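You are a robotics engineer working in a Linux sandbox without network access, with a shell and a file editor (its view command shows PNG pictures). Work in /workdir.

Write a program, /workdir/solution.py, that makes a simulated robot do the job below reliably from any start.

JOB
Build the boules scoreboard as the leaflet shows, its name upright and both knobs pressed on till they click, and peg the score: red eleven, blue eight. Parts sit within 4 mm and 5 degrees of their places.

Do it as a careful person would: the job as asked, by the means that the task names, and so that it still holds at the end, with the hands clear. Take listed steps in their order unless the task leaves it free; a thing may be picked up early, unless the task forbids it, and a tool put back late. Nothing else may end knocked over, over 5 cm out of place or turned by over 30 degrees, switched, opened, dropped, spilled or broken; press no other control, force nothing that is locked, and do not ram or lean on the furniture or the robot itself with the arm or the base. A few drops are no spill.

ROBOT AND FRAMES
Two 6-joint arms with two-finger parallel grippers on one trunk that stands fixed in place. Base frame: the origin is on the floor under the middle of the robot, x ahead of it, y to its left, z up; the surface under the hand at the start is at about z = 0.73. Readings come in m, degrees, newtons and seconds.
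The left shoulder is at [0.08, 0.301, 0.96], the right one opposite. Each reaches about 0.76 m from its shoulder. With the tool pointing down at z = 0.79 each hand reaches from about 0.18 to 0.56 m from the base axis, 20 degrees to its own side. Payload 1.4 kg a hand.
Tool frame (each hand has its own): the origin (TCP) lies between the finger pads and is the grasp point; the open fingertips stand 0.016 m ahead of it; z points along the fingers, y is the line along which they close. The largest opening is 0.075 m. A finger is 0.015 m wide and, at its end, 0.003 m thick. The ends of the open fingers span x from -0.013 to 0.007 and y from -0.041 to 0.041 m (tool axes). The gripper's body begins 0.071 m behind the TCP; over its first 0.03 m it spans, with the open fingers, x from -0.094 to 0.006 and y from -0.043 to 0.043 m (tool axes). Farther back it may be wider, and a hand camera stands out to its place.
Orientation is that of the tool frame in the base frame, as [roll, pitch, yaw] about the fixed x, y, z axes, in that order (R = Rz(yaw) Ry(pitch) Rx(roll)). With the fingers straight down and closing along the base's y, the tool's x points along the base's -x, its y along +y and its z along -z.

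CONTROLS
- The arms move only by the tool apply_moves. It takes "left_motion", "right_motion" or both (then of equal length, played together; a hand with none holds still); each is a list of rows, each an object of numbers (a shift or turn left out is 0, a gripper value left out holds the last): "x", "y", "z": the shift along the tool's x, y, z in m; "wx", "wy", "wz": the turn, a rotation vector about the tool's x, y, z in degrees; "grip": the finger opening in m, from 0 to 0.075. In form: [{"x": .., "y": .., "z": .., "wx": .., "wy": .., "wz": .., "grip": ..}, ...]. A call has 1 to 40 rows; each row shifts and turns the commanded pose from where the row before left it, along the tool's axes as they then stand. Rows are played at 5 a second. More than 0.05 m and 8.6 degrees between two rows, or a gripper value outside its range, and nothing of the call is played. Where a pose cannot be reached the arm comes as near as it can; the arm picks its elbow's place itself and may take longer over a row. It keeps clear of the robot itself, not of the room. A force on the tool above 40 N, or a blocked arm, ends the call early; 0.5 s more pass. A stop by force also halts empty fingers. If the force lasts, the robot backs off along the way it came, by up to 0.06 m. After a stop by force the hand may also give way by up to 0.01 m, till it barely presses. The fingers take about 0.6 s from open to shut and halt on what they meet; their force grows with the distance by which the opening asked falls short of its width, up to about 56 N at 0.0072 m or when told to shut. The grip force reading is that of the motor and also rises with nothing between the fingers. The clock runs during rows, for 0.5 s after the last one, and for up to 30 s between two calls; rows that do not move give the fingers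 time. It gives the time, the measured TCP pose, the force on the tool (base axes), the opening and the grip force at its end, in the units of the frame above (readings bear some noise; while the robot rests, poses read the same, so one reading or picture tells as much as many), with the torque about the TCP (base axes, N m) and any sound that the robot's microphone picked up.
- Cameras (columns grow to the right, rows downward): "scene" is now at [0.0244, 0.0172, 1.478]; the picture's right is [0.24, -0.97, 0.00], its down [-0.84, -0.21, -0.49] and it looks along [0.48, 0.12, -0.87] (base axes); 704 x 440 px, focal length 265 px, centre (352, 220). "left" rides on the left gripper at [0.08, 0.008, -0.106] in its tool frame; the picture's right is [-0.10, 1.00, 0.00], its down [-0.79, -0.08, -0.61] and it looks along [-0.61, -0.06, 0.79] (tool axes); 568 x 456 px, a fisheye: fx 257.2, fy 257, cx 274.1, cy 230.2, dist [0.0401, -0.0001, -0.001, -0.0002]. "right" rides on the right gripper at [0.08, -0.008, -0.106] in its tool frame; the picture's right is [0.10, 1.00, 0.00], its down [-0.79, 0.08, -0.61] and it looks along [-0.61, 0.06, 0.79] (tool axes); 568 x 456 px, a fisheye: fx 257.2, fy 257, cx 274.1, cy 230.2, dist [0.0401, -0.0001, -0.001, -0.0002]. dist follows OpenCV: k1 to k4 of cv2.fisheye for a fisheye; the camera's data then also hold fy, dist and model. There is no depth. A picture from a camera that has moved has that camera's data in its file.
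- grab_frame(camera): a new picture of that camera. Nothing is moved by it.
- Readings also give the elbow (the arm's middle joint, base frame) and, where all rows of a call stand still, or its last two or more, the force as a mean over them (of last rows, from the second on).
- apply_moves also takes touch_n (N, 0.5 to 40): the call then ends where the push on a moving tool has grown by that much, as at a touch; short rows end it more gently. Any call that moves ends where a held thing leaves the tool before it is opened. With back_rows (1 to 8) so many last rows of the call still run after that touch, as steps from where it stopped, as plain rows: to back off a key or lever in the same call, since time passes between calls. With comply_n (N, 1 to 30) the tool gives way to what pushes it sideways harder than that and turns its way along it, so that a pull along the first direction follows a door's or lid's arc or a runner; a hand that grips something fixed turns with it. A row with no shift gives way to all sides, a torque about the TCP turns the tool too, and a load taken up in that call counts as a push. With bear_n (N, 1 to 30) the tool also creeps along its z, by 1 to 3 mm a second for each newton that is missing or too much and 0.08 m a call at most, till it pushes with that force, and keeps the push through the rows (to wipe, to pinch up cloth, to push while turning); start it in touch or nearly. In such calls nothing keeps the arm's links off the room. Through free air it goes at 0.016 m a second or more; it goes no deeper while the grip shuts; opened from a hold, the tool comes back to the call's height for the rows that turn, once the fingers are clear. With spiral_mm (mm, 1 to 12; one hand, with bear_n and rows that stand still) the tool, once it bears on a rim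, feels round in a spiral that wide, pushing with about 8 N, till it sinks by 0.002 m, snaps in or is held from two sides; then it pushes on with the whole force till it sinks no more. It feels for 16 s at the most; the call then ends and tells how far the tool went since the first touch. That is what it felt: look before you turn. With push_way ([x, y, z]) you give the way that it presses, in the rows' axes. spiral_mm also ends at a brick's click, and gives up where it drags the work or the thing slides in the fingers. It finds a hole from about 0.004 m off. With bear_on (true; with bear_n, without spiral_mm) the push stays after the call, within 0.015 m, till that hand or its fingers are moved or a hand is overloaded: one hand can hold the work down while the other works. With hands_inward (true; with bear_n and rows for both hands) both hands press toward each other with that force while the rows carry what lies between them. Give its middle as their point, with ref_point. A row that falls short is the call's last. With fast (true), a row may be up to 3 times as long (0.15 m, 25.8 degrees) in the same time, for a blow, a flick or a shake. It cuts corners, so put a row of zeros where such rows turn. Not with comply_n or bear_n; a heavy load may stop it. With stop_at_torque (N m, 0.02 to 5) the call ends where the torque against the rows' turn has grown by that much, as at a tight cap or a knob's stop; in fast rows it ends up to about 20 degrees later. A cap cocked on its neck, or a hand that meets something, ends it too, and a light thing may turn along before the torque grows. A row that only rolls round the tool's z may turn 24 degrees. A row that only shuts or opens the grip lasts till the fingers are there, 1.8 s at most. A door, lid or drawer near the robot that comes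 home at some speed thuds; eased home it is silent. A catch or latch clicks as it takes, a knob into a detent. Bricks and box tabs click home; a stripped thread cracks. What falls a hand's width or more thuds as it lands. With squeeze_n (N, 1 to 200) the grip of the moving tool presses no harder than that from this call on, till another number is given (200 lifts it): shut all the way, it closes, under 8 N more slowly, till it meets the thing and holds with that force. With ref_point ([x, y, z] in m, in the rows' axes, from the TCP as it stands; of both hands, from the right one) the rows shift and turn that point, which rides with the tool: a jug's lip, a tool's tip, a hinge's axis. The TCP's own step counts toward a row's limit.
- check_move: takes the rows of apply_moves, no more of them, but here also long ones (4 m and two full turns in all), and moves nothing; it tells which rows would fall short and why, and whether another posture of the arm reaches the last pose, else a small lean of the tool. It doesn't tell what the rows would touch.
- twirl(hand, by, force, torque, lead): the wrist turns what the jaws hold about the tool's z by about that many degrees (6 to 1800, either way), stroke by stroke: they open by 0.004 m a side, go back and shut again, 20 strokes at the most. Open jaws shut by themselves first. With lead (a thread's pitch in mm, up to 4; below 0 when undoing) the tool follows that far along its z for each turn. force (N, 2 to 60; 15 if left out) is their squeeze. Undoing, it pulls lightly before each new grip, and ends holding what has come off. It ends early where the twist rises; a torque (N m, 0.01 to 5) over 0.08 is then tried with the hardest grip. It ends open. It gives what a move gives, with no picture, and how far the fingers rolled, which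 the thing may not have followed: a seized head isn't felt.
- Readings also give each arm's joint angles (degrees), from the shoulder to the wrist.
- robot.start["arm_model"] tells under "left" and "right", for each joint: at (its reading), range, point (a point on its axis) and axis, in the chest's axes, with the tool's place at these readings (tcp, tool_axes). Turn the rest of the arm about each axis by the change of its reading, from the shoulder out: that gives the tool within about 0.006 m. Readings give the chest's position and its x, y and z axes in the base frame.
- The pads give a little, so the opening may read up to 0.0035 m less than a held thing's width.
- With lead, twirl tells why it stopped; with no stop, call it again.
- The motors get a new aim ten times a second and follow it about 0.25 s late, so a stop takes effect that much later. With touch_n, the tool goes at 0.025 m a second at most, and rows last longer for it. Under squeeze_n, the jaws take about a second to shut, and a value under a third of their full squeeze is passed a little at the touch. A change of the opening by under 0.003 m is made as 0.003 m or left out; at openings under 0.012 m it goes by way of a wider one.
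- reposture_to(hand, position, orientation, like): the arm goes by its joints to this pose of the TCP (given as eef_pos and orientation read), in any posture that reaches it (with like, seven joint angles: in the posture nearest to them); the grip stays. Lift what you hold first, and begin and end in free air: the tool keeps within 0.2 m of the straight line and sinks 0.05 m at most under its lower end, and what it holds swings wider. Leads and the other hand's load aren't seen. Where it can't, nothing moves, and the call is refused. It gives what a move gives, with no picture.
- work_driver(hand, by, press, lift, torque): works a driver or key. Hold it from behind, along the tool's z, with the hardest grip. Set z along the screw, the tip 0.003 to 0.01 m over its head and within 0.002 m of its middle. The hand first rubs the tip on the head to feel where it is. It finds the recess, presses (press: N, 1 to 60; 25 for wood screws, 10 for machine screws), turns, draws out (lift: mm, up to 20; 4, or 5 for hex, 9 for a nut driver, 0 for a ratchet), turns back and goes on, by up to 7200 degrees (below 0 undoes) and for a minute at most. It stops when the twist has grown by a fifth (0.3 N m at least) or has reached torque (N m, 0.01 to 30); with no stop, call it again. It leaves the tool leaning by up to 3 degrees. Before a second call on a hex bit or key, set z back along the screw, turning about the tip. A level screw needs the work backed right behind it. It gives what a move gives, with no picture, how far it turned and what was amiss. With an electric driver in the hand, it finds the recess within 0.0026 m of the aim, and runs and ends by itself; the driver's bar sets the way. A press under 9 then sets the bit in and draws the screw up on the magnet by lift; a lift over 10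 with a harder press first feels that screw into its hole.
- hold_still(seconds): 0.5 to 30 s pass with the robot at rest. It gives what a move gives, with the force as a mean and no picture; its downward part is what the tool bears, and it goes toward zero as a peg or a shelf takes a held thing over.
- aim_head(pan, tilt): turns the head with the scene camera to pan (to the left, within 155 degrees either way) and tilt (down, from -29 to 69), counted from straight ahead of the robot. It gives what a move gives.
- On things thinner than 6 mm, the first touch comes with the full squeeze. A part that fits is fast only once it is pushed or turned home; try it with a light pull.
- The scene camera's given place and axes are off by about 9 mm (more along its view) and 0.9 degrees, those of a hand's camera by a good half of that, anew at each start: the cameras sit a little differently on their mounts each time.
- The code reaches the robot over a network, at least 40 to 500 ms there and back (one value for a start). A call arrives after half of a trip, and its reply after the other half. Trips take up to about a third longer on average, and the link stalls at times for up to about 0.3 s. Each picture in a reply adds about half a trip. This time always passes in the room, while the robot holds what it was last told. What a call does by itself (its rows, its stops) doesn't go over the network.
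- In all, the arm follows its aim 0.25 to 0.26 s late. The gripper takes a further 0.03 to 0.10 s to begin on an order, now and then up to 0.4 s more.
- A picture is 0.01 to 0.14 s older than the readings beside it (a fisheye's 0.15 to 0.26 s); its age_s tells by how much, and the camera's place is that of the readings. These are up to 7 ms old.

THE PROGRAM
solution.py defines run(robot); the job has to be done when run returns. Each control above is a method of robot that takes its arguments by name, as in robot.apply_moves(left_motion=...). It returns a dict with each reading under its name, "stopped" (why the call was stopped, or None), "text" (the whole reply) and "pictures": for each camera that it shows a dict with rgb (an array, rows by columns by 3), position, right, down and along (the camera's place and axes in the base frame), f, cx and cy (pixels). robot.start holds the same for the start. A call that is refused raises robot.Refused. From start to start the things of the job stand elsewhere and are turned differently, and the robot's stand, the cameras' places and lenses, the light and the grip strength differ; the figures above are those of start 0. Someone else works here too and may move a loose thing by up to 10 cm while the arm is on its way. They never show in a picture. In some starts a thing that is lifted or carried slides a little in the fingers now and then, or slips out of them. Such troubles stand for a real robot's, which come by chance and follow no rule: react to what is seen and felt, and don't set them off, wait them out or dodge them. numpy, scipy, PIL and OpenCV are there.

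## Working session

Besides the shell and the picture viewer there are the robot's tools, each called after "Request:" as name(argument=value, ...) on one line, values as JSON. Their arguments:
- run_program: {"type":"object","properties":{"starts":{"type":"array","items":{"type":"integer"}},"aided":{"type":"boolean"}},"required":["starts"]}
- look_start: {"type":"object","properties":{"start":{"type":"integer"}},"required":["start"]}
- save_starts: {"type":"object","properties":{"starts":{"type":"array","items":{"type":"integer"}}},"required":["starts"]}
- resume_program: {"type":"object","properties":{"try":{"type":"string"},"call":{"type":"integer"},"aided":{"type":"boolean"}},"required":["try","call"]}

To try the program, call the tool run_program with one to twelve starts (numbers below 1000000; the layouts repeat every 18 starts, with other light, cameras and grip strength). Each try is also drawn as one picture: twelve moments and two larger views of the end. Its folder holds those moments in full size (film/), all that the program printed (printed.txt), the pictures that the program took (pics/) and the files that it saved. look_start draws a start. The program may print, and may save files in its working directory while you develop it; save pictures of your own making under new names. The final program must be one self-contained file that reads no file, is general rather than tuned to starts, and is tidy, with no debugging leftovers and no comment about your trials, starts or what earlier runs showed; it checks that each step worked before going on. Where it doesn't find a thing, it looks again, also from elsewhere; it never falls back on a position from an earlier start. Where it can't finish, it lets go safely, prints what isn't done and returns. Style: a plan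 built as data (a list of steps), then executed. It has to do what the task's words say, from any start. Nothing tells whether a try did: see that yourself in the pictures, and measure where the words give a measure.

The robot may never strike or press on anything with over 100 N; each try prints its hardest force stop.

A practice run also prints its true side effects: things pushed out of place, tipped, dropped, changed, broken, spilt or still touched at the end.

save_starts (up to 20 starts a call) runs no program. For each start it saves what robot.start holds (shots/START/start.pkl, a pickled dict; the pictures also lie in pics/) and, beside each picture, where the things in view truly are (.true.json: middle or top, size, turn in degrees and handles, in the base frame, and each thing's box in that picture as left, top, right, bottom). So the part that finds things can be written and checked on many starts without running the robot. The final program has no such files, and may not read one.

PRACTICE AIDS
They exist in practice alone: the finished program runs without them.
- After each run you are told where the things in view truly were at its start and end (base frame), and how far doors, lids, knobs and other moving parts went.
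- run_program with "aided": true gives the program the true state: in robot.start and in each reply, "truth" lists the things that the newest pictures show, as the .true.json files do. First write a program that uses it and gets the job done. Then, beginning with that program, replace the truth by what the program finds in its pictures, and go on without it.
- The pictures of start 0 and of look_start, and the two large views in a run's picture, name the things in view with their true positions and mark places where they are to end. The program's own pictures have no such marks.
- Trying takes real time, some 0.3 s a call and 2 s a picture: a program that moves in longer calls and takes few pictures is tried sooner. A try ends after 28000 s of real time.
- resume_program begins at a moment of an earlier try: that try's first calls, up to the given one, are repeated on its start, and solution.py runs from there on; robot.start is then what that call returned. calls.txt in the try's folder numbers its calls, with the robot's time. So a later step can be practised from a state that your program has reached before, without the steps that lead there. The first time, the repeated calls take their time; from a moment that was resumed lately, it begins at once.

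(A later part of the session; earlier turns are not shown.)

```bash
cd /workdir; head -c 29000 src/h_job.py
```

```text
# ---------------------------------------------------------------- the job

# Looks over the table: how far each arm is turned outward, and how far the hands lean.
SURVEY = [((35, 5), 28), ((-5, -30), 28), ((-35, 10), 0), ((10, -35), 0), ((70, 35), 25), ((35, -5), 5)]
CLEARLY = 2.0            # the merit of a thing that is seen beyond doubt


def seat_pose(things, name):
    """Where a part belongs, going by the parts that it goes into."""
    seat = SEATS[name]
    poses = [things[base].pose @ inv(SEATS[base].pose) @ seat.pose for base in seat.bases]
    if len(poses) == 1:
        return poses[0]
    left, right = (apply(pose, tip + seat.depth * Z) for pose, tip in zip(poses, seat.tips))
    x, z = unit(right - left), unit(sum(poses)[:3, 2])
    return frame([x, np.cross(z, x), z], (left + right) / 2 - seat.depth * z)


def nearest_twin(kind, pose, other):
    """Of the turns that leave a thing the same, the one that takes its pose nearest to another."""
    return kind.twins[np.argmin(apart(pose @ kind.twins, other)[1])]


def misfit(things, body):
    """How far a part is out of its seat, and how far off its line."""
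    seat, home = SEATS[body.name], seat_pose(things, body.name)
    tip, way = np.mean(seat.tips, 0), np.array(seat.way)
    offset = apply(inv(home) @ body.pose @ inv(nearest_twin(body.kind, home, body.pose)), tip) - tip
    return -offset @ way, norm(np.cross(offset, way))


def engaged(things, body):
    """Whether a part is at least a little way into its seat."""
    if body.name == "foot":
        return False
    out, aside = misfit(things, body)
    return -0.02 < out < SEATS[body.name].depth - 0.001 and aside < 0.008


class Fitting:
    """A held part on the way into its seat, where it is to be let go so far short."""

    def __init__(self, things, arm, twin, short):
        self.things, self.arm, self.twin, self.short = things, arm, twin, short
        self.body, self.seat = arm.load, SEATS[arm.load.name]
        if engaged(things, self.body):
            self.twin = nearest_twin(self.body.kind, self.home, self.body.pose)

    @property
    def home(self):
        return seat_pose(self.things, self.body.name)

    @property
    def way(self):
        return self.home[:3, :3] @ self.seat.way

    @property
    def tip(self):
        """In the tool's frame."""
        return apply(self.body.rel @ inv(self.twin), np.mean(self.seat.tips, 0))

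    @property
    def out(self):
        """How far the part has still to go."""
        return (apply(self.aim(0.0), self.tip) - apply(self.arm.tool.pose, self.tip)) @ self.way

    def aim(self, out):
        """The tool's pose with the part in line with its seat and so far out of it."""
        return move(-out * self.way) @ self.home @ self.twin @ inv(self.body.rel)


class Job(Mover):
    """What the plan's steps do, and how they are checked."""

    def __init__(self, world):
        super().__init__(world)
        self.things, self.table = world.things, None
        self.placed, self.doubted = set(), set()
        self.surveyed = self.inspected = False

    # ------------------------------------------------------------ checks

    def is_surveyed(self):
        return self.surveyed

    def has_site(self):
        return self.table is not None

    def knows_all(self):
        return all(body.known for body in self.things.values())

    def has_room(self):
        return self.has_site() and (any(arm.load for arm in self.world.arms) or not self.obstacles())

    def is_placed(self, name):
        if name != "foot" or not self.has_site():
            return name in self.placed
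        distance, degrees = apart(self.things[name].pose, self.table.site)
        return self.things[name].parent is None and distance < 0.02 and degrees < 8

    def is_inspected(self):
        return self.inspected

    def obstacles(self):
        """Loose parts on the board's site, but for the one whose turn it is."""
        turns = [name for name in SEATS if not self.is_placed(name)]
        return [body for body in self.table.loose() if [body.name] != turns[:1] and self.table.in_the_way(body, self.table.site)]

    # ------------------------------------------------------------ finding things

    def look(self, *cameras, target=None):
        """New pictures; loose things that aren't where they were are sought in them, the target most readily."""
        world, views = self.world, self.world.look(*cameras)
        for body in world.known():
            if body.parent is None and sum(map(world.merit, world.family(body))) < (0 if target and target.rides_on(body) else -1.2):
                world.search(body, views, (*body.centre[:2], 0.16))
        if any(body.seated for body in world.known()):
            self.table.site = self.things["foot"].pose
        return views

    def survey(self):
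        """Looks over the table with the arms out of the way, then from the hands; what no hand saw clearly counts as not found."""
        world, sure = self.world, set()
        loose = [body for name, body in self.things.items() if name not in IN_HOLDER]
        for arm in world.arms:
            self.travel(arm, arm.polar(-arm.chain.side * heading(arm.tool.pose[:3, 3] - arm.chain.base), 0.2, 0.99, 10))
            self.park(arm)
        views = self.look("scene")
        for body in loose:
            world.search(body, views)
        for k, (outwards, lean) in enumerate(SURVEY):
            for arm, outward in sorted(zip(world.arms, outwards), key=lambda pair: -pair[1]):
                self.travel(arm, arm.polar(outward, 0.28, 1.02, lean, 20 * (-1) ** (k + 1)))
            views = self.look(*HANDS)
            sure = {body for body in loose if body.known and world.merit(body) > (-0.5 if body in sure else CLEARLY)}
            for body in set(loose) - sure:
                self.lose(body, tumbled=False)
            sure |= {body for body in loose if body not in sure and world.search(body, views) and world.merit(body) > CLEARLY}
            if k >= 2 and len(sure) == len(loose):
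                break
        for body in set(loose) - sure:
            self.lose(body, tumbled=False)
        self.surveyed = True

    def choose_site(self):
        self.table = Table(self.world, self.random)
        self.table.choose_site()

    def lose(self, body, tumbled=True):
        body.tumbled |= tumbled
        for member in self.world.family(body):
            member.known = False
            self.placed.discard(member.name)

    def find(self):
        """Looks for a lost thing where it was last, and then farther and farther from there."""
        body = next(body for body in self.things.values() if not body.known)
        last = np.r_[body.centre[:2], TABLE]
        x, y = grid((0.3, 0.52), np.arange(-0.4, 0.7, 0.2))
        places = [body.centre, last] + sorted(np.c_[x, y, np.full(len(x), TABLE)], key=lambda place: norm(place - last))
        for k, place in enumerate(places):
            across, wide = place + self.random.normal(size=3), np.outer((-1, 1), (0.04 if k == 0 else 0.12) * Y)
            for arm in self.world.arms:
                if not arm.load and not self.observe(arm, place + wide, across):
                    self.park(arm)
                across = arm.camera.pose[:3, 3]
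            if self.recognise(body, self.look(*HANDS, "scene")):
                return
        raise Trouble("can't find the " + body.name)

    def recognise(self, body, views):
        """Whether the pictures show a lost thing in the holder, in its seat or lying loose."""
        world, holder = self.world, self.things["holder"]
        if body.name in IN_HOLDER:
            pose = holder.pose @ move(np.array(IN_HOLDER[body.name]) * MM)
            if apart(pose, body.pose)[0] < 0.25 and world.spot(body, views, holder, [pose], spread(1.5, 2)):
                return True
        bases = SEATS[body.name].bases if body.name in SEATS else ()
        if bases and all(map(self.is_placed, bases)) and misfit(self.things, body)[1] < 0.04 and self.spot_seated(body, views):
            return True
        return world.search(body, views)

    def spot_seated(self, body, views):
        """Whether the pictures show a part in its seat, however deep."""
        seat, home = SEATS[body.name], seat_pose(self.things, body.name)
        poses = [home @ move(-out * np.array(seat.way)) for out in np.arange(0, min(seat.depth, 0.06), 0.006)]
        return self.world.spot(body, views, self.things[seat.bases[0]], poses, spread((0.6, 0.6, 3), 1))

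    # ------------------------------------------------------------ taking and leaving

    def take(self, body, leg):
        """Takes a part up, or only grips it if it is in its seat; where it has been moved, nothing is taken."""
        arm, planned, lifts = leg.arm, body.pose @ leg.twin, not body.seated
        opening = leg.grip.width + 2 * body.kind.spare
        self.park(self.other(arm))
        self.fingers(arm, opening)
        self.travel(arm, arm.angles(planned @ leg.grip.pose @ shift(z=-STANDOFF)))
        for back, tolerance in ((0.028, 0.004), (0.018, 0.0015)):
            self.look(arm.hand, target=body)
            self.check_place(body)
            pose = body.pose @ nearest_twin(body.kind, body.pose, planned)
            distance, degrees = apart(pose, planned)
            if distance > 0.02 or degrees > 12:
                return
            tool = pose @ leg.grip.pose
            self.settle(arm, tool @ shift(z=-back), tolerance, tool[:3, 2])
        self.doubted.discard(body)
        self.approach(arm, tool, 0.0013)
        self.fingers(arm, 0.0, squeeze_n=body.kind.squeeze)
        if not -0.005 < arm.gap - leg.grip.width < 0.003:
            self.fingers(arm, max(opening, arm.gap + 0.008))
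            self.lose(body)
            self.glide(arm, arm.tool.pose @ shift(z=-STANDOFF))
            raise Trouble("missed the " + body.name)
        # The pads centre the thing and square it up.
        held = leg.grip.pose @ twist(untwist(inv(tool) @ arm.tool.pose) * (1, 0, 1, 0, 1, 0))
        body.settle(arm.tool, inv(held), in_pads(held, 1.5, 2) + spread(0.3, 0.8))
        arm.load, arm.burden, arm.grip = body, body.kind.weight, held
        if lifts:
            self.approach(arm, shift(z=LIFT) @ arm.tool.pose, 0.007)
        self.look_at_load(arm, arm.hand)

    def check_place(self, body):
        """A part that doesn't show where it is thought to be is sought from elsewhere before the fingers go there."""
        if self.world.merit(body) < 0 and body not in self.doubted:
            self.doubted.add(body)
            holder = self.things["holder"]
            gone = body.parent is holder and sum(map(self.world.merit, self.world.family(holder))) < 0
            self.lose(holder if gone else body, tumbled=False)
            raise Trouble("the " + body.name + " isn't where it was")

    def look_at_load(self, arm, *cameras, moved=True):
        """New pictures of a held part, which may have slid in the fingers if it has been moved."""
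        self.check_load(arm)
        if moved:
            arm.load.loosen(in_pads(inv(arm.load.rel), 1.5, 1.5))
        self.look(*cameras, target=self.things["foot"])
        self.check_load(arm)

    def check_load(self, arm):
        body = arm.load
        if arm.gap < min(grip.width for grip in body.kind.grips) / 3:
            arm.load, arm.burden = None, 0.0
            self.world.lay(body, body.pose, LOOSE)
            self.lose(body)
            raise Trouble("the " + body.name + " slipped out")

    def release(self, arm):
        """Opens the fingers and draws them back."""
        body, arm.load = arm.load, None
        self.fingers(arm, arm.gap + 2 * body.kind.spare)
        self.glide(arm, arm.tool.pose @ shift(z=-STANDOFF))

    def put(self, arm, pose):
        """Lays the held thing down on the table in a pose."""
        body = arm.load
        self.park(self.other(arm))
        self.travel(arm, arm.angles(shift(z=LIFT) @ pose @ arm.hold))
        self.look_at_load(arm, arm.hand)
        self.settle(arm, shift(z=0.018) @ pose @ arm.hold, 0.003, Z)
        self.approach(arm, shift(z=-0.001) @ pose @ arm.hold, 0.0025)
        self.relax(arm)
        body.tumbled &= bool(body.failures)
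        self.world.lay(body, at_rest(body, body.pose), LAID)
        self.release(arm)
        self.look(arm.hand, target=body)

    def set_down(self, arm):
        """Leaves a held part in its seat if it is part way in, the slate in its holder, and others on any free spot."""
        body = arm.load
        if engaged(self.things, body):
            return self.leave(Fitting(self.things, arm, None, 0.0))
        spots = self.table.spots(body) or [Stop(body.kind, self.things["holder"].pose @ move(np.array(IN_HOLDER["slate"]) * MM))]
        leg = Transfer(self.world.arms, body, [thing for thing in self.world.known() if thing.name != "holder" or spots[1:]]).anywhere(spots)
        self.put(arm, leg.stop.poses[leg.choice])

    # ------------------------------------------------------------ putting together

    def insert(self, fitting):
        across, clicks = fitting.arm.camera.pose[:3, 3], self.world.clicks
        for _ in range(4):
            if not engaged(self.things, fitting.body):
                across = self.line_up(fitting, across)
            if self.enter(fitting) or not self.withdraw(fitting):
                break
        else:
            fitting.body.tumbled = True
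            raise Trouble("the " + fitting.body.name + " won't go in")
        try:
            if fitting.seat.clicks and fitting.out < 0.004:
                self.press(fitting)
        finally:
            if self.world.clicks > clicks and fitting.seat.clicks:
                self.placed.add(fitting.body.name)
            self.leave(fitting)
        if not self.verify(fitting.body):
            raise Trouble("the " + fitting.body.name + " isn't home")

    def line_up(self, fitting, across):
        """Holds a part just before its seat, watched by the other hand across a line of sight; where that one looked from."""
        arm, seat, watcher, home = fitting.arm, fitting.seat, self.other(fitting.arm), fitting.home
        if apart(arm.tool.pose, fitting.aim(seat.depth + 0.01))[0] > 0.02:
            self.park(watcher)
            self.travel(arm, arm.angles(fitting.aim(seat.depth + 0.02)))
            across = arm.camera.pose[:3, 3]
        swept = [(shape, move(fitting.way * deeper) @ T) for shape, T in arm.solids() for deeper in (0.02, fitting.out)]
        self.observe(watcher, apply(home, np.array(seat.tips)) - seat.depth * fitting.way, across, swept)
        for first, above, tolerance in ((True, 0.01, 0.003), (False, 0.007, 0.0013)):
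            self.look_at_load(arm, *HANDS, moved=first)
            if apart(home, fitting.home)[0] > 0.02:
                raise Trouble("the board has moved")
            self.settle(arm, fitting.aim(seat.depth + above), tolerance, fitting.way, fitting.tip)
        self.glide(arm, fitting.aim(seat.depth - 0.002), 0.05)
        return watcher.camera.pose[:3, 3]

    def enter(self, fitting):
        """Feels a part into its seat; whether it went all the way."""
        arm, seat, stalls, stirs, least = fitting.arm, fitting.seat, 0, 0, fitting.out
        while stalls < 4 and stirs < 15:
            out = fitting.out
            inside = seat.depth - out
            if out < fitting.short + (0.003 if stalls > 1 or fitting.short else 0.002 if stalls else 0.0015):
                if not fitting.short and not seat.clicks:
                    self.stir(arm, fitting.aim(out), fitting.tip, fitting.way, 1.7 * seat.touch, 0.0005, seat.sway)
                return True
            if inside > 0.003 and not stalls:
                self.glide(arm, fitting.aim(max(out - min(2 * inside, 0.02), fitting.short - 0.003)), 0.1)
            else:
                radius, stirs = 0.001 if inside > 0.003 else 0.002 + 0.001 * stalls, stirs + 1
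                self.stir(arm, fitting.aim(out), fitting.tip, fitting.way, seat.touch * (1 + stalls / 2), radius, seat.sway)
            stalls, least = 0 if fitting.out < least - 0.001 else stalls + 1, min(least, fitting.out)
            if stirs % 4 == 3:
                self.look_at_load(arm, *HANDS)
                stirs, least = stirs + 1, fitting.out
        return False

    def withdraw(self, fitting):
        """Works a part back out of its seat; whether it came free."""
        arm, seat, stalls = fitting.arm, fitting.seat, 0
        while stalls < 4 and fitting.out < seat.depth + 0.005:
            out = fitting.out
            self.glide(arm, fitting.aim(out + 0.012), 0.1)
            if fitting.out < out + 0.004:
                self.stir(arm, fitting.aim(fitting.out), fitting.tip, fitting.way, -seat.touch, 0.001, seat.sway)
            stalls += fitting.out < out + 0.004
        return stalls < 4

    def press(self, fitting):
        """Presses ever harder till it clicks."""
        arm, q, clicks = fitting.arm, fitting.arm.angles(fitting.aim(0.0)), self.world.clicks
        rest = arm.orders([q], rubs=False)[0]
        for force in np.arange(6, min(arm.strength(q) + 3, 36), 2.5):
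            if self.world.clicks == clicks:
                self.play(arm, np.linspace(arm.order, rest + arm.strain(q, force * fitting.way, fitting.tip), 4)[1:])

    def leave(self, fitting):
        """Lets go of a part in its seat."""
        body, base = fitting.body, self.things[fitting.seat.bases[0]]
        if not fitting.short:
            self.relax(fitting.arm, 0.5 * fitting.seat.touch * fitting.way)
        out = fitting.out if fitting.out > fitting.short + 0.004 else 0.0
        depth = 0.4 if body.name in self.placed else 3.0
        body.settle(base, inv(base.pose) @ move(-out * fitting.way) @ fitting.home, spread((0.5, 0.5, depth), 0.8))
        self.release(fitting.arm)

    def verify(self, body):
        """Looks whether a part is home, from other sides if need be; a knob is home once it has clicked."""
        base, seen = self.things[SEATS[body.name].bases[0]], 0
        for arm in (None, *self.world.arms):
            if arm:
                self.observe(arm, np.array([body.centre]), self.other(arm).camera.pose[:3, 3], thing=body)
            views = self.look(*HANDS)
            if SEATS[body.name].clicks:
                return body.name in self.placed
            if self.world.merit(body) > 0 or self.spot_seated(body, views):
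                seen += 1
                if misfit(self.things, body)[0] < 0.0025:
                    body.settle(base, inv(base.pose) @ seat_pose(self.things, body.name), spread(0.4, 0.6))
                    self.placed.add(body.name)
                    return True
        self.placed.discard(body.name)
        if not seen:
            self.lose(body)
        return False

    # ------------------------------------------------------------ whole steps

    def next_leg(self, body, aside):
        """The goal of a part's way and its next leg; a part that is only put aside goes where it will be handy."""
        name, site = body.name, self.table.site
        goal = seat_stop(name, site @ SEATS[name].pose if aside or name == "foot" else seat_pose(self.things, name))
        if body.parent is None:
            self.world.lay(body, at_rest(body, body.pose), LAID)
        transfer = Transfer(self.world.arms, body, self.world.known())
        if not aside:
            return goal, transfer.plan(goal, lambda: [] if body.seated or engaged(self.things, body) else self.table.spots(body))
        goal.things = self.table.standing(name, site)
        try:
            return goal, transfer.plan(goal, lambda: self.table.spots(body), direct=False)
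        except NoGrip:
            return goal, transfer.anywhere(self.table.spots(body))

    def bring(self, name, aside=False):
        """Takes a part to its place, or only out of the way."""
        body, self.inspected = self.things[name], False
        for arm in self.world.arms:
            if arm.load not in (None, body):
                self.set_down(arm)
        if body.seated and not body.failures and self.verify(body):
            return
        for _ in range(10):
            if not body.known:
                raise Trouble("lost the " + name)
            goal, leg = self.next_leg(body, aside)
            try:
                if leg.arm.load is not body:
                    self.take(body, leg)
                elif leg.stop is goal and name != "foot":
                    return self.insert(Fitting(self.things, leg.arm, goal.twins[leg.choice], goal.slides[leg.choice]))
                else:
                    self.put(leg.arm, leg.stop.poses[leg.choice])
                    if aside or leg.stop is goal:
                        return
            except Trouble:
                body.failures.append((leg.arm, leg.grip.pose))
                raise
        raise Trouble("too many regrasps")

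    def place(self, name):
        """Brings a part to its place; where no grip does, the things that lie nearest to it are moved."""
        try:
            self.bring(name)
        except NoGrip:
            body = self.things[name]
            for arm in self.world.arms:
                if arm.load:
                    self.set_down(arm)
            near = [other for other in self.table.loose() if other is not body and self.world.crowded(body, body.pose, 0.05, [other])]
            if near:
                self.bring(near[self.random.integers(len(near))].name, aside=True)
            raise

    def clear_site(self):
        for body in self.random.permutation(self.obstacles()):
            self.bring(body.name, aside=True)

    def inspect(self):
        """Looks at the whole board from its front."""
        points = apply(self.things["foot"].pose, [(-0.08, -0.03, 0.02), (0.08, 0.0, 0.2)])
        for arm in self.world.arms:
            self.park(arm)
        for arm in self.world.arms:
            self.observe(arm, points, apply(self.things["foot"].pose, X))
        self.look(*HANDS, "scene")
        unseen = [self.things[name] for name in SEATS if name != "foot" and self.world.merit(self.things[name]) <= 0]
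        self.inspected = all([self.verify(body) for body in unseen])

    def stand_down(self):
        """Lets go of whatever is held, and draws the hands back."""
        for arm, _ in itertools.product(self.world.arms, range(3)):
            try:
                if arm.load:
                    self.check_load(arm)
                    self.set_down(arm)
                self.park(arm)
            except Trouble as trouble:
                print("while letting go:", trouble)
```

```bash
cd /workdir; cat src/i_plan.py; sed -n 272,300p src/e_arms.py; cat src/d_world.py
```

```text
# ---------------------------------------------------------------- the plan

@dataclass(eq=False)
class Step:
    words: str
    action: object           # what the job does,
    check: object            # and how it tells that this is done
    arguments: tuple = ()


def placing(words, name):
    return Step(words, Job.place, Job.is_placed, (name,))


PLAN = [
    Step("look over the table", Job.survey, Job.is_surveyed),
    Step("know where all parts are", Job.find, Job.knows_all),
    Step("choose the board's site", Job.choose_site, Job.has_site),
    Step("make room for the board", Job.clear_site, Job.has_room),
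    placing("lay the foot ready", "foot"),
    placing("stand the red post on the left", "red post"),
    placing("stand the blue post on the right", "blue post"),
    placing("slide the slate between the posts", "slate"),
    placing("put the name bar on, upright", "name bar"),
    placing("press the left knob on till it clicks", "first knob"),
    placing("press the right knob on till it clicks", "second knob"),
    placing("stand the chalk in its hole", "chalk"),
    placing("lay the jack on its ring", "jack"),
    placing(f"peg red {SCORE['red']}", "first peg"),
    placing(f"peg blue {SCORE['blue']}", "second peg"),
    Step("look the board over", Job.inspect, Job.is_inspected),
]
TRIES = 8


def execute(job, plan):
    """Does the first step that isn't done, again and again; the steps that are left when one has had all its tries."""
    tries = Counter()
    while True:
        step = next((step for step in plan if not step.check(job, *step.arguments)), None)
        if step is None or tries[step] == TRIES:
            return plan[plan.index(step):] if step else []
        tries[step] += 1
        try:
            for arm in job.world.arms:
                if arm.load:
                    job.look_at_load(arm, arm.hand)
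            step.action(job, *step.arguments)
        except Trouble as trouble:
            print(f"{step.words}: {trouble}")


def run(robot):
    job = Job(World(robot))
    try:
        left = execute(job, PLAN)
    finally:
        job.stand_down()
    left = [step.words for step in left if not step.check(job, *step.arguments)]
    print("Not done: " + "; ".join(left) if left else "The board is built and the score is pegged.")
        spots = points[rows, columns]
        reach = np.min([norm(spots[:, :2] - arm.chain.base[:2], axis=1) for arm in self.arms], 0)
        borne = (np.abs(apply(inv(self.things["foot"].pose), spots)[:, :2]) < (0.112, 0.054)).all(1) | (level == TABLE)
        free = borne & view.sees(spots, self.family(body)) & (reach < 0.7 + 0.2 * (not body.kind.grips)) & ((spots[:, 0] > 0.17) | (np.abs(spots[:, 1]) > 0.45))
        ways = (0, 180) if len(yaws) > 1 else (0,) if abs(rest[2, 2]) > 0.9 else range(0, 360, 60)
        return [shift(spots[k, 0], spots[k, 1], level) @ turn(Z, yaws[np.argmax(scores, 0)[rows[k], columns[k]]] + way) @ rest
                for k in np.argsort(-best[rows, columns] * free)[:min(free.sum(), 8 if len(ways) == 1 else 4)] for way in ways]

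    def best_guess(self, body, views, guesses, loose=False):
        """The pose that the pictures speak for most, or None; each guess has a view, a pose and a covariance."""
        family, found = self.family(body), []
        before = body.parent, body.rel, [member.known for member in family]
        body.parent = None
        for member in family:
            member.known = True
        for view, pose, covariance in guesses:
            body.rel = pose
            fit = view.match(body, pose, covariance)
            if fit and fit.quality > GOOD - 0.07:
                body.rel = pose @ twist(fit.shift)
                if not (loose and self.crowded(body, body.rel, -0.004)):
                    fits = [other.match(member, member.pose, spread(1.5, 1)) for other in views for member in family]
                    found.append((sum(fit.merit for fit in fits if fit), body.rel))
        body.parent, body.rel = before[:2]
        for member, known in zip(family, before[2]):
            member.known = known
        merit, pose = max(found, key=lambda pair: pair[0], default=(0, None))
        return pose if merit > 0.05 * (norm(np.ptp(body.shape.blocks[0], axis=0)) / MM) ** 0.65 else None



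# ---------------------------------------------------------------- the filter

def spread(mm, degrees, axes=np.eye(4)):
    """A pose's covariance from its spreads along and about some axes."""
    R = np.kron(np.eye(2), axes[:3, :3])
    sigma = np.r_[np.broadcast_to(mm, 3) * MM, np.radians(np.broadcast_to(degrees, 3))]
    return R * sigma ** 2 @ R.T


def adjoint(T):
    A = np.kron(np.eye(2), T[:3, :3])
    A[:3, 3:] = np.cross(T[:3, 3], T[:3, :3].T).T
    return A


class Filter:
    """A Kalman filter on the errors of all its members."""

    def __init__(self):
        self.members, self.P = [], np.zeros((0, 0))

    def enrol(self, member, covariance):
        n = len(self.P)
        self.members.append(member)
        self.P = np.pad(self.P, (0, len(covariance)))
        self.P[n:, n:] = covariance
        return slice(n, len(self.P))

    def fade(self, index, keep, noise):
        self.P[index] *= keep
        self.P[:, index] *= keep
        self.P[index, index] += noise

    def update(self, G, H, b):
        """Takes in the information H and b about G times the errors."""
        PG = self.P @ G.T
        gain = PG @ np.linalg.inv(np.eye(len(H)) + H @ G @ PG)
        self.P -= gain @ H @ PG.T
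        self.P = (self.P + self.P.T) / 2
        for member in self.members:
            member.correct(gain[member.index] @ b)


class Frame:
    """A pose that rides on its parent, known only so well."""

    def __init__(self, kalman, parent=None, rel=np.eye(4), covariance=np.zeros((6, 6))):
        self.kalman, self.parent, self.rel = kalman, parent, rel
        self.index = kalman.enrol(self, covariance)

    @property
    def pose(self):
        return self.parent.pose @ self.rel if self.parent else self.rel

    def jacobian(self):
        J = self.parent.jacobian() if self.parent else np.zeros((6, len(self.kalman.P)))
        J[:, self.index] = adjoint(self.pose)
        return J

    def correct(self, error):
        self.rel = self.rel @ twist(error)

    def settle(self, parent, rel, covariance):
        self.parent, self.rel = parent, rel
        self.kalman.fade(self.index, 0.0, covariance)

    def loosen(self, covariance):
        self.kalman.fade(self.index, 1.0, covariance)


class Joints:
    """Where an arm truly is, given its readings: a shifted base, and joints with offsets, sag, play and drift."""
    OFFSET, SAG, SLUMP = [0.8, 0.7, 0.8, 2.8, 1.6, 2.1], [0, 2, 2, 4, 4, 2], [0, 0, 0, 0.12, 0.15, 0.1]
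    PLAY, DRIFT = [0.12, 0.03, 0.03, 0.06, 0.08, 0.1], [0.06, 0.06, 0.06, 0.1, 0.12, 0.1]

    def __init__(self, kalman, chain, q):
        self.kalman, self.chain = kalman, chain
        sigma = np.r_[[0.005] * 3, self.OFFSET, self.SAG, self.SLUMP, self.PLAY, self.DRIFT]
        # The readings are nearly right about the fingertips' place, so the base's shift undoes most of the offsets there.
        tie = np.eye(len(sigma))
        tie[:3, 4:8] = -chain.jacobian(q)[:3, 1:5]
        self.index = kalman.enrol(self, tie * sigma ** 2 @ tie.T)
        self.values, self.way, self.q = np.zeros(len(sigma)), np.zeros(6), q
        self.read(q)

    def _terms(self, q):
        J = self.chain.jacobian(q)
        weight = self.chain.pose(q)[:3, :3] @ (-0.035, 0, -0.1)
        lever = -np.degrees(J[2] + np.cross(J[3:].T, weight)[:, 2])
        return np.hstack([np.diag(v) for v in (np.ones(6), lever, np.tanh(lever / 0.01), -self.way, np.ones(6))])

    def read(self, q):
        keep = math.exp(-norm(q - self.q) / 40)
        self.values[-6:] *= keep
        self.kalman.fade(slice(self.index.stop - 6, self.index.stop), keep, (1 - keep ** 2) * np.diag(self.DRIFT) ** 2)
        self.way = np.clip(self.way + (q - self.q) / 0.15, -1, 1)
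        self.q, self.terms = q, self._terms(q)
        self.correct(0.0)

    def correct(self, error):
        self.values = self.values + error
        self.true = self.q + self.terms @ self.values[3:]
        self.pose = move(self.values[:3]) @ self.chain.pose(self.true)

    def jacobian(self):
        J = np.zeros((6, len(self.kalman.P)))
        J[:, self.index] = np.hstack([np.eye(6, 3), adjoint(move(self.pose[:3, 3])) @ self.chain.jacobian(self.true) @ self.terms])
        return J

    def reading_for(self, true):
        return true - self._terms(true) @ self.values[3:]


class Body(Frame):
    """A thing with a shape; known tells whether its pose can be trusted."""

    def __init__(self, kalman, name, kind):
        super().__init__(kalman, rel=shift(0.35, 0.0, TABLE))
        self.name, self.kind, self.shape = name, kind, kind.shape
        self.known, self.fits = False, []
        self.tumbled = False     # whether it may lie in any way, and on the foot too
        self.failures = []       # the arms and grips that it didn't work with

    @property
    def centre(self):
        return apply(self.pose, self.shape.middle)

    @property
    def seated(self):
        return isinstance(self.parent, Body) and self.parent.name != "holder"

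    def rides_on(self, other):
        return self is other or (isinstance(self.parent, Body) and self.parent.rides_on(other))


GOOD = 0.4


@dataclass
class Fit:
    """How a body's edges matched a picture: its shift from the guess, and the information about that."""
    shift: np.ndarray
    H: np.ndarray
    b: np.ndarray
    quality: float
    length: float
    surprise: float

    @property
    def merit(self):
        """Above 0 where the picture speaks for the body being there."""
        return (self.quality - GOOD) * math.sqrt(min(self.length, 400))


class View:
    """A picture, taken by a camera of the filter, in which bodies are matched."""

    def __init__(self, world, camera, data):
        self.world, self.camera, self.picture = world, camera, Picture(data)
        x, y = grid(np.arange(0.25, 0.65, 0.01), np.arange(-0.4, 0.7, 0.01))
        table = np.c_[x, y, np.full(len(x), TABLE)]
        table = table[self.sees(table)]
        if len(table) > 150:
            self.picture.balance(self.pixels(table))
            world.whites[camera] = self.picture.white
        self.picture.white = world.whites.get(camera, self.picture.white)

    def pixels(self, points):
        return self.picture.project(apply(inv(self.camera.pose), points))

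    def sees(self, points, but=()):
        seen = self.picture.shows(self.pixels(points))
        seen[seen] = ~self.world.hides(self.camera.pose[:3, 3], points[seen], but)
        return seen

    def _outline(self, body, M):
        """The rows of a body's outline that show when its pose in the camera is M."""
        eye = inv(M)[:3, 3]
        rows = body.shape.outline(eye)
        rows = rows[~body.shape.hides(eye, rows[:, :3], -0.0006)]
        if not body.shape.solids:
            return rows[self.picture.shows(self.picture.project(apply(M, rows[:, :3])))]
        return rows[self.sees(apply(self.camera.pose @ M, rows[:, :3]), [body])]

    def _edges(self, rows, M):
        """Pixels, normals, pixel lengths and the pixels' Jacobians by the body's pose."""
        points = rows[:, :3]
        pixels = self.picture.project(apply(M, points))
        slope = np.stack([self.picture.project(apply(M, points + 1e-5 * axis)) - pixels for axis in np.eye(3)], -1) / 1e-5
        along, out = (slope @ rows[:, 5:8, None])[..., 0], (slope @ rows[:, 8:11, None])[..., 0]
        normals = unit(along)[:, ::-1] * (-1, 1)
        normals *= np.where((normals * out).sum(1) < 0, -1, 1)[:, None]
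        return pixels, normals, norm(along, axis=1) * rows[:, 4], np.concatenate([slope, np.cross(points[:, None], slope)], -1)

    def _seek(self, rows, M, S, rivals):
        """The shifts, within the covariance S, at which an outline best fits the blurred picture: up to so many, well apart."""
        rows = rows[::1 + len(rows) // 110]
        pixels, normals, lengths, J = self._edges(rows, M)
        values, vectors = np.linalg.eigh(S)
        root = vectors * np.sqrt(np.maximum(values, 0))
        _, sways, ways = np.linalg.svd((J @ root).reshape(-1, 6) / math.sqrt(len(rows)), full_matrices=False)
        root, weights = root @ ways.T, np.minimum(lengths, 6)
        if sways[0] < 1.0:
            return [np.zeros(6)]
        size = norm(pixels.std(0))
        blurs = [b for b in (6.0, 3.0, 1.5) if b < min(sways[0], size / (2 if rivals == 1 else 8))] + [1.0]
        random = np.random.default_rng(0)
        z = random.normal(size=(int(np.clip(40 * np.maximum(sways / blurs[0], 1).prod(), 400, 6000 / rivals)), 6)) * 1.4 * np.minimum(sways, 1)
        for blur in np.repeat(blurs, 2):
            moved = pixels + (z @ (J @ root).reshape(-1, 6).T).reshape(len(z), -1, 2)
            score = self.picture.evidence(moved, normals, rows[:, 3].astype(int), blur) @ weights / weights.sum()
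            ranks, centres, groups = np.argsort(0.005 * (z * z).sum(1) - score), moved.mean(1), []
            while len(ranks) and len(groups) < rivals:
                near = (norm(centres[ranks] - centres[ranks[0]], axis=1) < size / 4) | (rivals == 1)
                groups, ranks = groups + [z[ranks[near][:30 // rivals]]], ranks[~near]
            best = np.vstack(groups)
            z = np.vstack([best, np.repeat(best, 15, 0) + random.normal(size=(15 * len(best), 6)) * np.minimum(0.6 * blur / sways, 0.4)])
        return [root @ group[0] for group in groups]

    def match(self, body, pose, S):
        """Fits a body, guessed at a pose with the covariance S against the camera; steel is easily mistaken for its shadow."""
        guess = inv(self.camera.pose) @ pose
        rows = self._outline(body, guess)
        starts = self._seek(rows, guess, S, 4 if body.kind.cue == "steel" else 1) if len(rows) >= 10 else []
        fits = filter(None, (self._refine(body, guess, S, x) for x in starts))
        return max(fits, key=lambda fit: fit.quality - 0.005 * fit.surprise, default=None)

    def _refine(self, body, guess, S, x):
        """Draws an outline, from a shift, onto the nearest edges."""
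        for reach, widths in ((4, (1.6, 1.2, 0.9)), (2.5, (0.9, 0.7, 0.6)), (2, (0.6, 0.5))):
            M = guess @ twist(x)
            rows = self._outline(body, M)
            if len(rows) < 10:
                return None
            pixels, normals, lengths, J = self._edges(rows, M)
            A = (normals[:, None] @ J)[:, 0]
            scale = norm(A[:, :3], axis=1) * MM
            offsets, strengths = self.picture.peaks(pixels, normals, rows[:, 3].astype(int), reach)
            offsets, lengths = offsets + (A @ x)[:, None], np.minimum(lengths, 4)
            for width in widths:
                near = strengths * np.exp(-0.5 * ((offsets - (A @ x)[:, None]) / np.hypot(width, 0.25 * scale)[:, None]) ** 2)
                found = near.sum(1)
                weights = lengths / 4 * found / (found + 0.3)
                weights *= min(1.0, 20 / max(weights.sum(), 1e-6)) / ((0.6 * width) ** 2 + (0.2 * scale) ** 2)
                H, b = A.T @ (A * weights[:, None]), A.T @ (weights * (near * offsets).sum(1) / (found + 1e-9))
                pull = np.linalg.solve(np.eye(6) + H @ S, b)
                x = S @ pull
        lengths = lengths * (rows[:, 3] > 0)
        quality = near.max(1) @ lengths / (lengths.sum() + 5) / body.kind.contrast
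        return Fit(x, H, b, float(quality), float(lengths.sum()), float(pull @ x))

    def coupling(self, body):
        """How the filter's errors shift a body against the camera."""
        return adjoint(inv(body.pose)) @ (body.jacobian() - self.camera.jacobian())

    def fit(self, body, extra=0.0):
        G = self.coupling(body)
        return self.match(body, body.pose, G @ self.world.kalman.P @ G.T + extra)
```

```bash
cd /workdir; cat dev/trace.py dev/tr dev/build.sh; cat dev/w.py; ls dev runs | head -150
```

```text
# ---- development only
import pickle, time, traceback, sys
np.set_printoptions(precision=2, suppress=True, linewidth=200)

class Logged:
    def __init__(self, robot):
        self._r, self._f = robot, open('log.pkl', 'wb')
        self.start, self.Refused, self.n, self.pics, self.clock, self.truth = robot.start, robot.Refused, 0, 0, 0.0, {}
        pickle.dump(('start', {}, robot.start), self._f)
    def note(self, *a):
        pickle.dump(('note', a, None), self._f); self._f.flush()
    def __getattr__(self, name):
        def call(**kw):
            self.n += 1
            try:
                r = getattr(self._r, name)(**kw)
            except self.Refused as e:
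                pickle.dump((name, kw, {'refused': str(e)}), self._f); say('REFUSED', e)
                raise
            s = dict(r); self.clock = r.get('clock', self.clock)
            s['pictures'] = {c: dict(p, rgb=cv2.imencode('.png', np.asarray(p['rgb']))[1]) for c, p in r.get('pictures', {}).items()}
            if name != 'grab_frame': s.pop('truth', None)
            else:
                th = r.get('truth') or []
                self.truth[kw['camera']] = th['things'] if isinstance(th, dict) else th
            pickle.dump((name, kw, s), self._f); self._f.flush()
            odd = [k + ': ' + str(v) for k, v in r.items() if 'joints allow' not in k and not k.startswith(('left_', 'right_', 'chest', 'head')) and k not in ('text', 'pictures', 'truth', 'clock', 'stopped')]
            if name != 'grab_frame' and (odd or r['stopped']): say('REPLY', r['stopped'], odd)
            return r
        return call

LOG, DEPTH, TRACE, T0 = None, 0, None, time.time()
def say(*a):
    global TRACE
    TRACE = TRACE or open('trace.txt', 'w')
    print('%4d %4.0f %4.0f' % (LOG.n, LOG.clock, time.time() - T0), ' ' * DEPTH, *a, file=TRACE, flush=True)

def brief(a):
    if isinstance(a, Body): return a.name
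    if isinstance(a, Arm): return a.hand
    if isinstance(a, Leg): return '%s grip %s z%s' % (a.arm.hand, (a.grip.pose[:3, 3] * 1e3).round(), a.grip.pose[:3, 2].round(2))
    if isinstance(a, Fitting): return '%s short %.0f strength %.0f' % (a.body.name, a.short * 1e3, a.arm.strength(a.arm.angles(a.aim(0.0))))
    if isinstance(a, (str, float, int, bool)): return str(a)
    return ''

def traced(cls, name, after=None):
    f = getattr(cls, name)
    def g(self, *a, **k):
        global DEPTH
        if after is None: say(name, *[brief(x) for x in a], *['%s=%s' % (n, brief(v)) for n, v in k.items()])
        DEPTH += 1; n0 = LOG.n
        try:
            r = f(self, *a, **k)
        except Trouble as e:
            say('!', name, repr(e)); raise
        finally:
            DEPTH -= 1
        if after: after(self, r, LOG.n - n0, *a, **k)
        return r
    setattr(cls, name, g)

def snapshot(w):
    return dict(things={n: (b.pose, b.known, getattr(b.parent, 'name', None) if isinstance(b.parent, Body) else 'hand' if b.parent else None) for n, b in w.things.items()},
                cameras={n: c.pose for n, c in w.cameras.items()}, tools={a.hand: a.tool.pose for a in w.arms}, q={a.hand: a.q for a in w.arms})

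def off_seat(job, body):
    if body.name not in SEATS or body.name == 'foot' or not job.table: return ''
    S = seat_pose(job.things, body.name); F = job.things['foot'].pose[:3, :3]
    if norm(S[:3, 3] - body.pose[:3, 3]) > 0.22: return ''
    P = min((body.pose @ t for t in body.kind.twins), key=lambda P: apart(P, S)[1])
    return '%s off %s rot %s' % (body.name, F.T @ (P[:3, 3] - S[:3, 3]) * 1e3, np.degrees(F.T @ untwist(P @ inv(S))[3:]))

def after_look(job, views, n, *cams, target=None):
    w = job.world; LOG.note('look', cams, snapshot(w))
    short = lambda n: n[0] + n.split()[-1][:3] if ' ' in n else n[:4]
    say('look', ','.join(cams), ' '.join('%s %s' % (short(b.name), '/'.join('%.0f' % (100 * f.quality) + ('!' if f.surprise > 20 else '') for f in b.fits)) for b in w.known() if b.fits),
        *[off_seat(job, b) for b in w.known() if (b.parent and not isinstance(b.parent, Body)) or (b.seated and b.name not in job.placed)])

def after_settle(job, r, n, arm, pose, tolerance, way, point=(0, 0, 0)):
    say('settle', n, 'miss', ((apply(arm.tool.pose, point) - apply(pose, point)) * 1e3).round(1), 'deg %.2f' % apart(pose, arm.tool.pose)[1], 'trim', arm.trim.round(1))

FIT = None
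def state(job, arm):
    f = FIT
    if f is None or f.arm is not arm or arm.load is not f.body: return ''
    R = f.home[:3, :3]; A = f.aim(0.0)
    return 'tip %s rot %s' % ((R.T @ (apply(arm.tool.pose, f.tip) - apply(A, f.tip)) * 1e3).round(1), np.degrees(R.T @ untwist(arm.tool.pose @ inv(A))[3:]).round(1))

def after_glide(job, r, n, arm, pose, pace=0.25):
    say('glide miss', ((arm.tool.pose[:3, 3] - pose[:3, 3]) * 1e3).round(1), 'deg %.1f' % apart(pose, arm.tool.pose)[1], state(job, arm))

def after_stir(job, r, n, arm, pose, point, way, force, radius, sway=0):
    say('stir %.1fN r%.0f' % (force, radius * 1e3), state(job, arm))

def after_relax(job, r, n, arm, force=None):
    say('relax', state(job, arm))

def after_play(job, r, n, arm, *a, **k):
    if sys._getframe(2).f_code.co_name == 'press': say('push', state(job, arm), 'F', r[arm.hand + '_force'], 'lead', (arm.order - arm.joints.q).round(1))

_fit = Fitting.__init__
def _fit2(self, *a, **k):
    global FIT
    _fit(self, *a, **k); FIT = self
Fitting.__init__ = _fit2

def after_fingers(job, r, n, arm, gap, **k):
    say('fingers %.1f -> %.1f force %.0f' % (gap * 1e3, arm.gap * 1e3, r[arm.hand + '_gripper_force']))

def after_search(w, r, n, body, *a, **k):
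    say('search', body.name, r, body.centre[:2] * 1e3 if r else '')

def world_state(w):
    M = w.kalman.members
    return dict(P=w.kalman.P.copy(), whites={n: w.whites.get(c) for n, c in w.cameras.items()}, loads=[(a.load and a.load.name, a.burden, a.grip) for a in w.arms], gaps=[a.gap for a in w.arms],
                members=[(m.values, m.way, m.q) if isinstance(m, Joints) else (M.index(m.parent) if m.parent else None, m.rel, getattr(m, 'known', None)) for m in M])
EVENTS, LOOKING = [], False
def log_states():
    settle, look = Frame.settle, Job.look
    def settle2(self, parent, rel, covariance):
        if isinstance(self, Body) and not LOOKING and self.name != 'jaws':
            M = self.kalman.members; EVENTS.append((LOG.n, self.name, M.index(parent) if parent else None, rel, covariance))
        settle(self, parent, rel, covariance)
    def look2(job, *cams, **k):
        global LOOKING
        LOG.note('state', cams, dict(world_state(job.world), events=list(EVENTS), site=job.table and job.table.site, placed=set(job.placed), tumbled=[b.name for b in job.things.values() if b.tumbled])); EVENTS.clear(); LOOKING = True
        try: return look(job, *cams, **k)
        finally: LOOKING = False
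    Frame.settle, Job.look = settle2, look2
def install():
    log_states()
    for n in ('survey', 'take', 'put', 'insert', 'enter', 'bring', 'release', 'observe', 'clear_site', 'find', 'withdraw', 'press', 'set_down', 'verify', 'inspect', 'lose', 'stand_down', 'place'):
        if hasattr(Job, n): traced(Job, n)
    traced(Job, 'look', after_look); traced(Job, 'settle', after_settle); traced(Job, 'glide', after_glide); traced(Job, 'fingers', after_fingers)
    traced(Job, 'stir', after_stir); traced(Job, 'relax', after_relax); traced(Job, 'play', after_play)
    traced(World, 'search', after_search); traced(World, 'spot', lambda w, r, n, body, *a: say('spot', body.name, r))
    for s in PLAN: s.action = getattr(Job, s.action.__name__)
    traced(Table, 'choose_site', lambda t, r, n: say('site', t.site[:2, 3], heading(t.site[:3, 0])))

real_run = run
def run(robot):
    global LOG
    LOG = Logged(robot); install()
    try:
        experiment(LOG)
    except Exception:
        say(traceback.format_exc()); print(traceback.format_exc()[-300:])
#!/bin/bash
# tr run from to ; L=1 keeps the fit lists
awk -v a=${2:-0} -v b=${3:-99999} '($1+0>=a && $1+0<=b)' /workdir/runs/$1/trace.txt | grep -v 'joints allow' | sed -E 's/^ *([0-9]+) +[0-9]+ +[0-9]+ +/\1 /; s/\[ +/[/g; s/([0-9.]) +/\1 /g; s/ +\]/]/g; s/-0\. /0 /g; s/\. / /g; s/\.\]/]/g; s/glide miss/gl/; s/settle ([0-9]) miss/se\1/' | if [ -z "$L" ]; then sed -E '/ look /s/ [a-z]{4} [0-9!/]+//g; s/ trim .*//'; else cat; fi | cut -c1-${W:-200}
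#!/bin/bash
cd /workdir
if [ -n "$1" ]; then cat src/[a-z]_*.py dev/trace.py dev/$1.py > solution.py; else cat src/[a-z]_*.py > solution.py; fi
python -c "import solution" && rm -rf __pycache__
import os
os.environ['OMP_NUM_THREADS']=os.environ['OPENBLAS_NUM_THREADS']='1'
from lib import *
cv2.setNumThreads(1)
for f in sorted(glob.glob('/workdir/src/[a-z]_*.py')): exec(compile(open(f).read(),f,'exec'))
def lying(x,y,yaw,z,c,cx=0): return shift(x,y,z)@turn(Z,yaw)@turn(X,-90)@shift(x=-cx,z=-c)
def place(t):
    n=t['name']; x,y,z=t['centre']; yaw=t['yaw']
    if n=='red score post': return 'red',lying(x,y,yaw,.739,.0885,.003)
    if n=='blue score post': return 'blue',lying(x,y,yaw,.739,.0885,-.003)
    if n=='score peg': return 'peg',lying(x,y,yaw,.737,-.001)
    if 'leaflet' in n: return 'leaflet',shift(x,y,.73)@turn(Z,yaw)@shift(y=-.096)
    k={'scoreboard foot':'foot','name bar':'bar','ball knob':'knob','slate holder':'holder','slate':'slate','chalk stick':'chalk','jack ball':'jack'}.get(n)
    return k,shift(x,y,t['foot_top_z'][0]+.015*(k=='jack'))@turn(Z,yaw)
def overlay(v,bodies=None,sc=2,crop=None,up=True):
    im=cv2.resize(v.picture.rgb.astype(np.uint8),None,fx=sc,fy=sc,interpolation=cv2.INTER_CUBIC)
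    for b in v.world.known() if bodies is None else bodies:
        M=inv(v.camera.pose)@b.pose; rows=v._outline(b,M)
        for a,c in zip(v.picture.project(apply(M,rows[:,:3])),rows[:,3]):
            cv2.circle(im,(int(((a[0]+0.5)*sc-0.5)*8),int(((a[1]+0.5)*sc-0.5)*8)),5,(0,255,0) if c else (0,255,255),-1,cv2.LINE_AA,3)
    if crop: im=im[int(crop[1]*sc):int(crop[3]*sc),int(crop[0]*sc):int(crop[2]*sc)]
    return im[::-1,::-1].copy() if v.picture.bend is not None and up else im
class Stub:
    def __init__(s,start): s.start=start
def truth_world(i):
    start,P,T=survey(i); w=World(Stub(start)); free=dict(w.things)
    for t in sorted(T,key=lambda t:t['name']!='slate holder'):
        k,p=place(t); n=[n for n in free if PARTS[n]==k][0]; b=free.pop(n)
        if b.parent is None: w.lay(b,p,spread((1,1,.1),(.05,.05,.7)))
        b.known=True
    return w,P,T
def replay(i,hook):
    w,P,T=truth_world(i)
    for cam,p,r in P:
        for a in w.arms: a.read(r)
        v=View(w,w.cameras[cam],p); w.track(v); hook(w,cam,v)
    return w
def rect(v,T,xr,yr,res,step=0.02):
    xs=np.arange(xr[0],xr[1],res); ys=np.arange(yr[1],yr[0],-res)
    G=np.stack(list(np.meshgrid(xs,ys))+[np.zeros((len(ys),len(xs)))],-1)
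    im=Image.fromarray(cv2.remap(v.picture.rgb,v.pixels(apply(T,G.reshape(-1,3))).reshape(len(ys),-1,2).astype(np.float32),None,cv2.INTER_CUBIC).clip(0,255).astype(np.uint8)); d=ImageDraw.Draw(im)
    for x in np.arange(np.ceil(xr[0]/step),xr[1]/step)*step:
        u=(x-xr[0])/res; d.text((u+1,0),'%d'%round(x*1000),fill=(255,0,255))
        for y in np.arange(np.ceil(yr[0]/step),yr[1]/step)*step:
            t=(yr[1]-y)/res; d.line([u-2,t,u+2,t],fill=(0,255,0)); d.line([u,t-2,u,t+2],fill=(0,255,0))
    for y in np.arange(np.ceil(yr[0]/step),yr[1]/step)*step: d.text((0,(yr[1]-y)/res-5),'%d'%round(y*1000),fill=(255,0,255))
    return im
def ideal(i):
    w,P,T=truth_world(i)
    for arm in w.arms: arm.joints.values[:]=0; arm.tool.rel=np.eye(4); arm.joints.correct(0)
    for n in IN_HOLDER: w.things[n].known=True
    return w
STATES={}
def calls(run):
    """(n, name, kw, reply) and the last note before"""
    L=load(f'/workdir/runs/{run}/log.pkl'); out=[None]; notes={}
    for n,a,r in L[1:]:
        if n=='note': (STATES.setdefault(run,{}) if a[0]=='state' else notes)[len(out)-1]=a
        else: out.append((n,a,r))
    return L[0][2],out,notes
def joint_log(run,hand):
    st,C,_=calls(run); ch=Chain(st,hand); cmd=read_pose(st,hand); out={}
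    for k,c in enumerate(C):
        if c is None or c[0] not in('apply_moves','hold_still') or 'refused' in c[2]: continue
        rows=c[1].get(hand+'_motion',[]); path=[]
        for row in rows:
            v=[row.get(n,0) for n in ('x','y','z','wx','wy','wz')]; cmd=cmd@twist(np.r_[v[:3],np.radians(v[3:])]); path.append(ch.angles(cmd))
        if c[2]['stopped'] and rows: cmd=read_pose(c[2],hand)
        out[k]=dict(order=ch.angles(cmd),q=ch.angles(read_pose(c[2],hand)),rows=len(rows),path=path,t=c[2]['clock'],F=np.r_[c[2][hand+'_force'],c[2][hand+'_moment']],ja=c[2][hand+'_joint angles'])
    return ch,out
def pic(c):
    cam=c[1]['camera']; p=dict(c[2]['pictures'][cam]); p['rgb']=cv2.imdecode(p['rgb'],1); return p
def restore(run,k,cache={}):
    """world as after the look that ended with call k; views of that look"""
    if run not in cache: cache[run]=calls(run)
    st,C,N=cache[run]
    k=min(j for j in N if j>=k and N[j][0]=='look'); _,cams,S=N[k]
    class W0(World):
        def track(s,v): pass
    w=W0(Stub(st)); del W0.track
    last=[c[2] for c in C[1:k+1] if 'left_eef_pos' in c[2]][-1]
    for a in w.arms:
        a.read(last); a.joints.true=S['q'][a.hand]; a.tool.parent=None; a.tool.rel=S['tools'][a.hand]
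    for n,c in w.cameras.items(): c.parent=None; c.rel=S['cameras'][n]
    for n,b in w.things.items(): b.parent=None; b.rel,b.known=S['things'][n][:2]
    return w,[View(w,w.cameras[c[1]['camera']],pic(c)) for c in C[k-len(cams)+1:k+1]]
def zoom(v,point,half=60,sc=4,lines=True,bodies=None):
    c=v.pixels(np.array([point]))[0]; H,W=v.picture.rgb.shape[:2]
    x=int(np.clip(c[0],half,W-half)); y=int(np.clip(c[1],half,H-half))
    return overlay(v,bodies if lines else [],sc,(x-half,y-half,x+half,y+half))
class Replay:
    class Refused(Exception): pass
    def __init__(s,st,C): s.start,s.C,s.n=st,C,0
    def __getattr__(s,name):
        def call(**k):
            s.n+=1; c=s.C[s.n]; assert c[0]==name,(s.n,c[0],name)
            return dict(c[2],pictures={c[1]['camera']:pic(c)}) if name=='grab_frame' else c[2]
        return call
def revive(run,k,cache={}):
    """a Job as it was before the look that holds call k (or the next one); job.cams names that look's cameras"""
    if run not in cache: cache[run]=calls(run)
    st,C,N=cache[run]; SS=STATES[run]
    k=min(j for j in SS if j+1+len(SS[j][1])>=k); _,cams,S=SS[k]
    track=World.track; World.track=lambda s,v:None
    job=Job(World(Replay(st,C))); World.track=track; w=job.world; w.robot.n=k; job.cams=cams; M=w.kalman.members
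    n=len(S['P']); 
    for m,d in zip(M,S['members']):
        if isinstance(m,Joints): m.values,m.way,m.q=d; m.terms=m._terms(m.q); m.correct(0.0)
        else:
            m.parent=None if d[0] is None else M[d[0]]; m.rel=d[1]
            if d[2] is not None: m.known=d[2]
    w.kalman.P=S['P'].copy(); w.whites={w.cameras[n]:v for n,v in S['whites'].items() if v is not None}
    for a,(l,b,g),gap in zip(w.arms,S['loads'],S['gaps']): a.load,a.burden,a.grip,a.gap=(w.things[l] if l else None),b,g,gap
    job.placed=set(S.get('placed',()))
    for nm in S.get('tumbled',()): w.things[nm].tumbled=True
    if S['site'] is not None: job.table=Table(w,job.random); job.table.site=S['site']
    return job
def onward(job,run):
    """moves a revived job on to its next look; False at the end"""
    w=job.world; r=w.robot; SS=STATES[run]; later=[j for j in SS if j>=r.n]
    if not later: return False
    k=min(later); _,job.cams,S=SS[k]; M=w.kalman.members; ev=list(S['events'])
    while True:
        while ev and ev[0][0]<=r.n:
            _,name,par,rel,cov=ev.pop(0); w.things[name].settle(None if par is None else M[par],rel,cov)
        if r.n>=k: break
        r.n+=1; rep=r.C[r.n][2]
        if 'left_eef_pos' in rep:
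            for a in w.arms: a.read(rep)
    for m,d in zip(M,S['members']):
        if isinstance(m,Body): m.known=d[2]
    for a,(l,b,g) in zip(w.arms,S['loads']): a.load,a.burden,a.grip=(w.things[l] if l else None),b,g
    return True
def verbose():
    f=World._follow
    def g(s,v,b):
        n=len(b.fits); P=b.pose; c=v.camera.pose; f(s,v,b)
        if len(b.fits)>n:
            t=b.fits[-1]; print('  %-11s q %.2f len %3.0f surprise %4.1f shift'%(b.name,t.quality,t.length,t.surprise),(P[:3,:3]@t.shift[:3]*1e3).round(1),np.degrees(P[:3,:3]@t.shift[3:]).round(1),'cam moved',((v.camera.pose-c)[:3,3]*1e3).round(1))
    World._follow=g
dev:
C004.pkl
an2.py
ba.py
ba004.pkl
build.sh
cam.py
dv.py
dv2.py
ex1.py
ex2.py
exlib.py
fake.py
fing.pkl
fing.py
fr.py
k.py
kin.py
lib.py
logwrap.py
mont.py
off.py
q.py
s.py
selfmap.py
shape.py
site_t.py
sm.py
sm2.py
src_t.py
stat.pkl
survey.py
t.py
t1.py
t10.py
t11.py
t12.py
t13.py
t2.py
t3.py
t4.py
t5.py
t6.py
t7.py
t8.py
t9.py
tr
trace.py
u1.py
u10.py
u2.py
u3.py
u4.py
u5.py
u6.py
u7.py
u8.py
u9.py
v.py
w.py
w0.py
x1.py
x2.py
x3.py

runs:
002_start1
003_start1
004_start1
005_start0
005_start2
006_start1
006_start3
006_start4
006_start5
006_start6
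006_start7
006_start8
006_start9
007_start10
007_start11
007_start12
007_start13
007_start14
007_start15
007_start16
007_start17
008_start1
008_start2
008_start3
009_start12
009_start6
010_start12
010_start6
011_start12
011_start2
011_start6
011_start9
012_start1
012_start12
012_start14
012_start2
012_start6
012_start9
013_start12
013_start16
013_start2
013_start9
014_start12
014_start2
015_start18
015_start19
015_start21
015_start22
015_start23
015_start25
015_start26
015_start28
015_start29
015_start31
015_start33
015_start35
016_start18
016_start19
016_start21
016_start22
016_start23
016_start25
016_start26
016_start29
016_start33
016_start35
```

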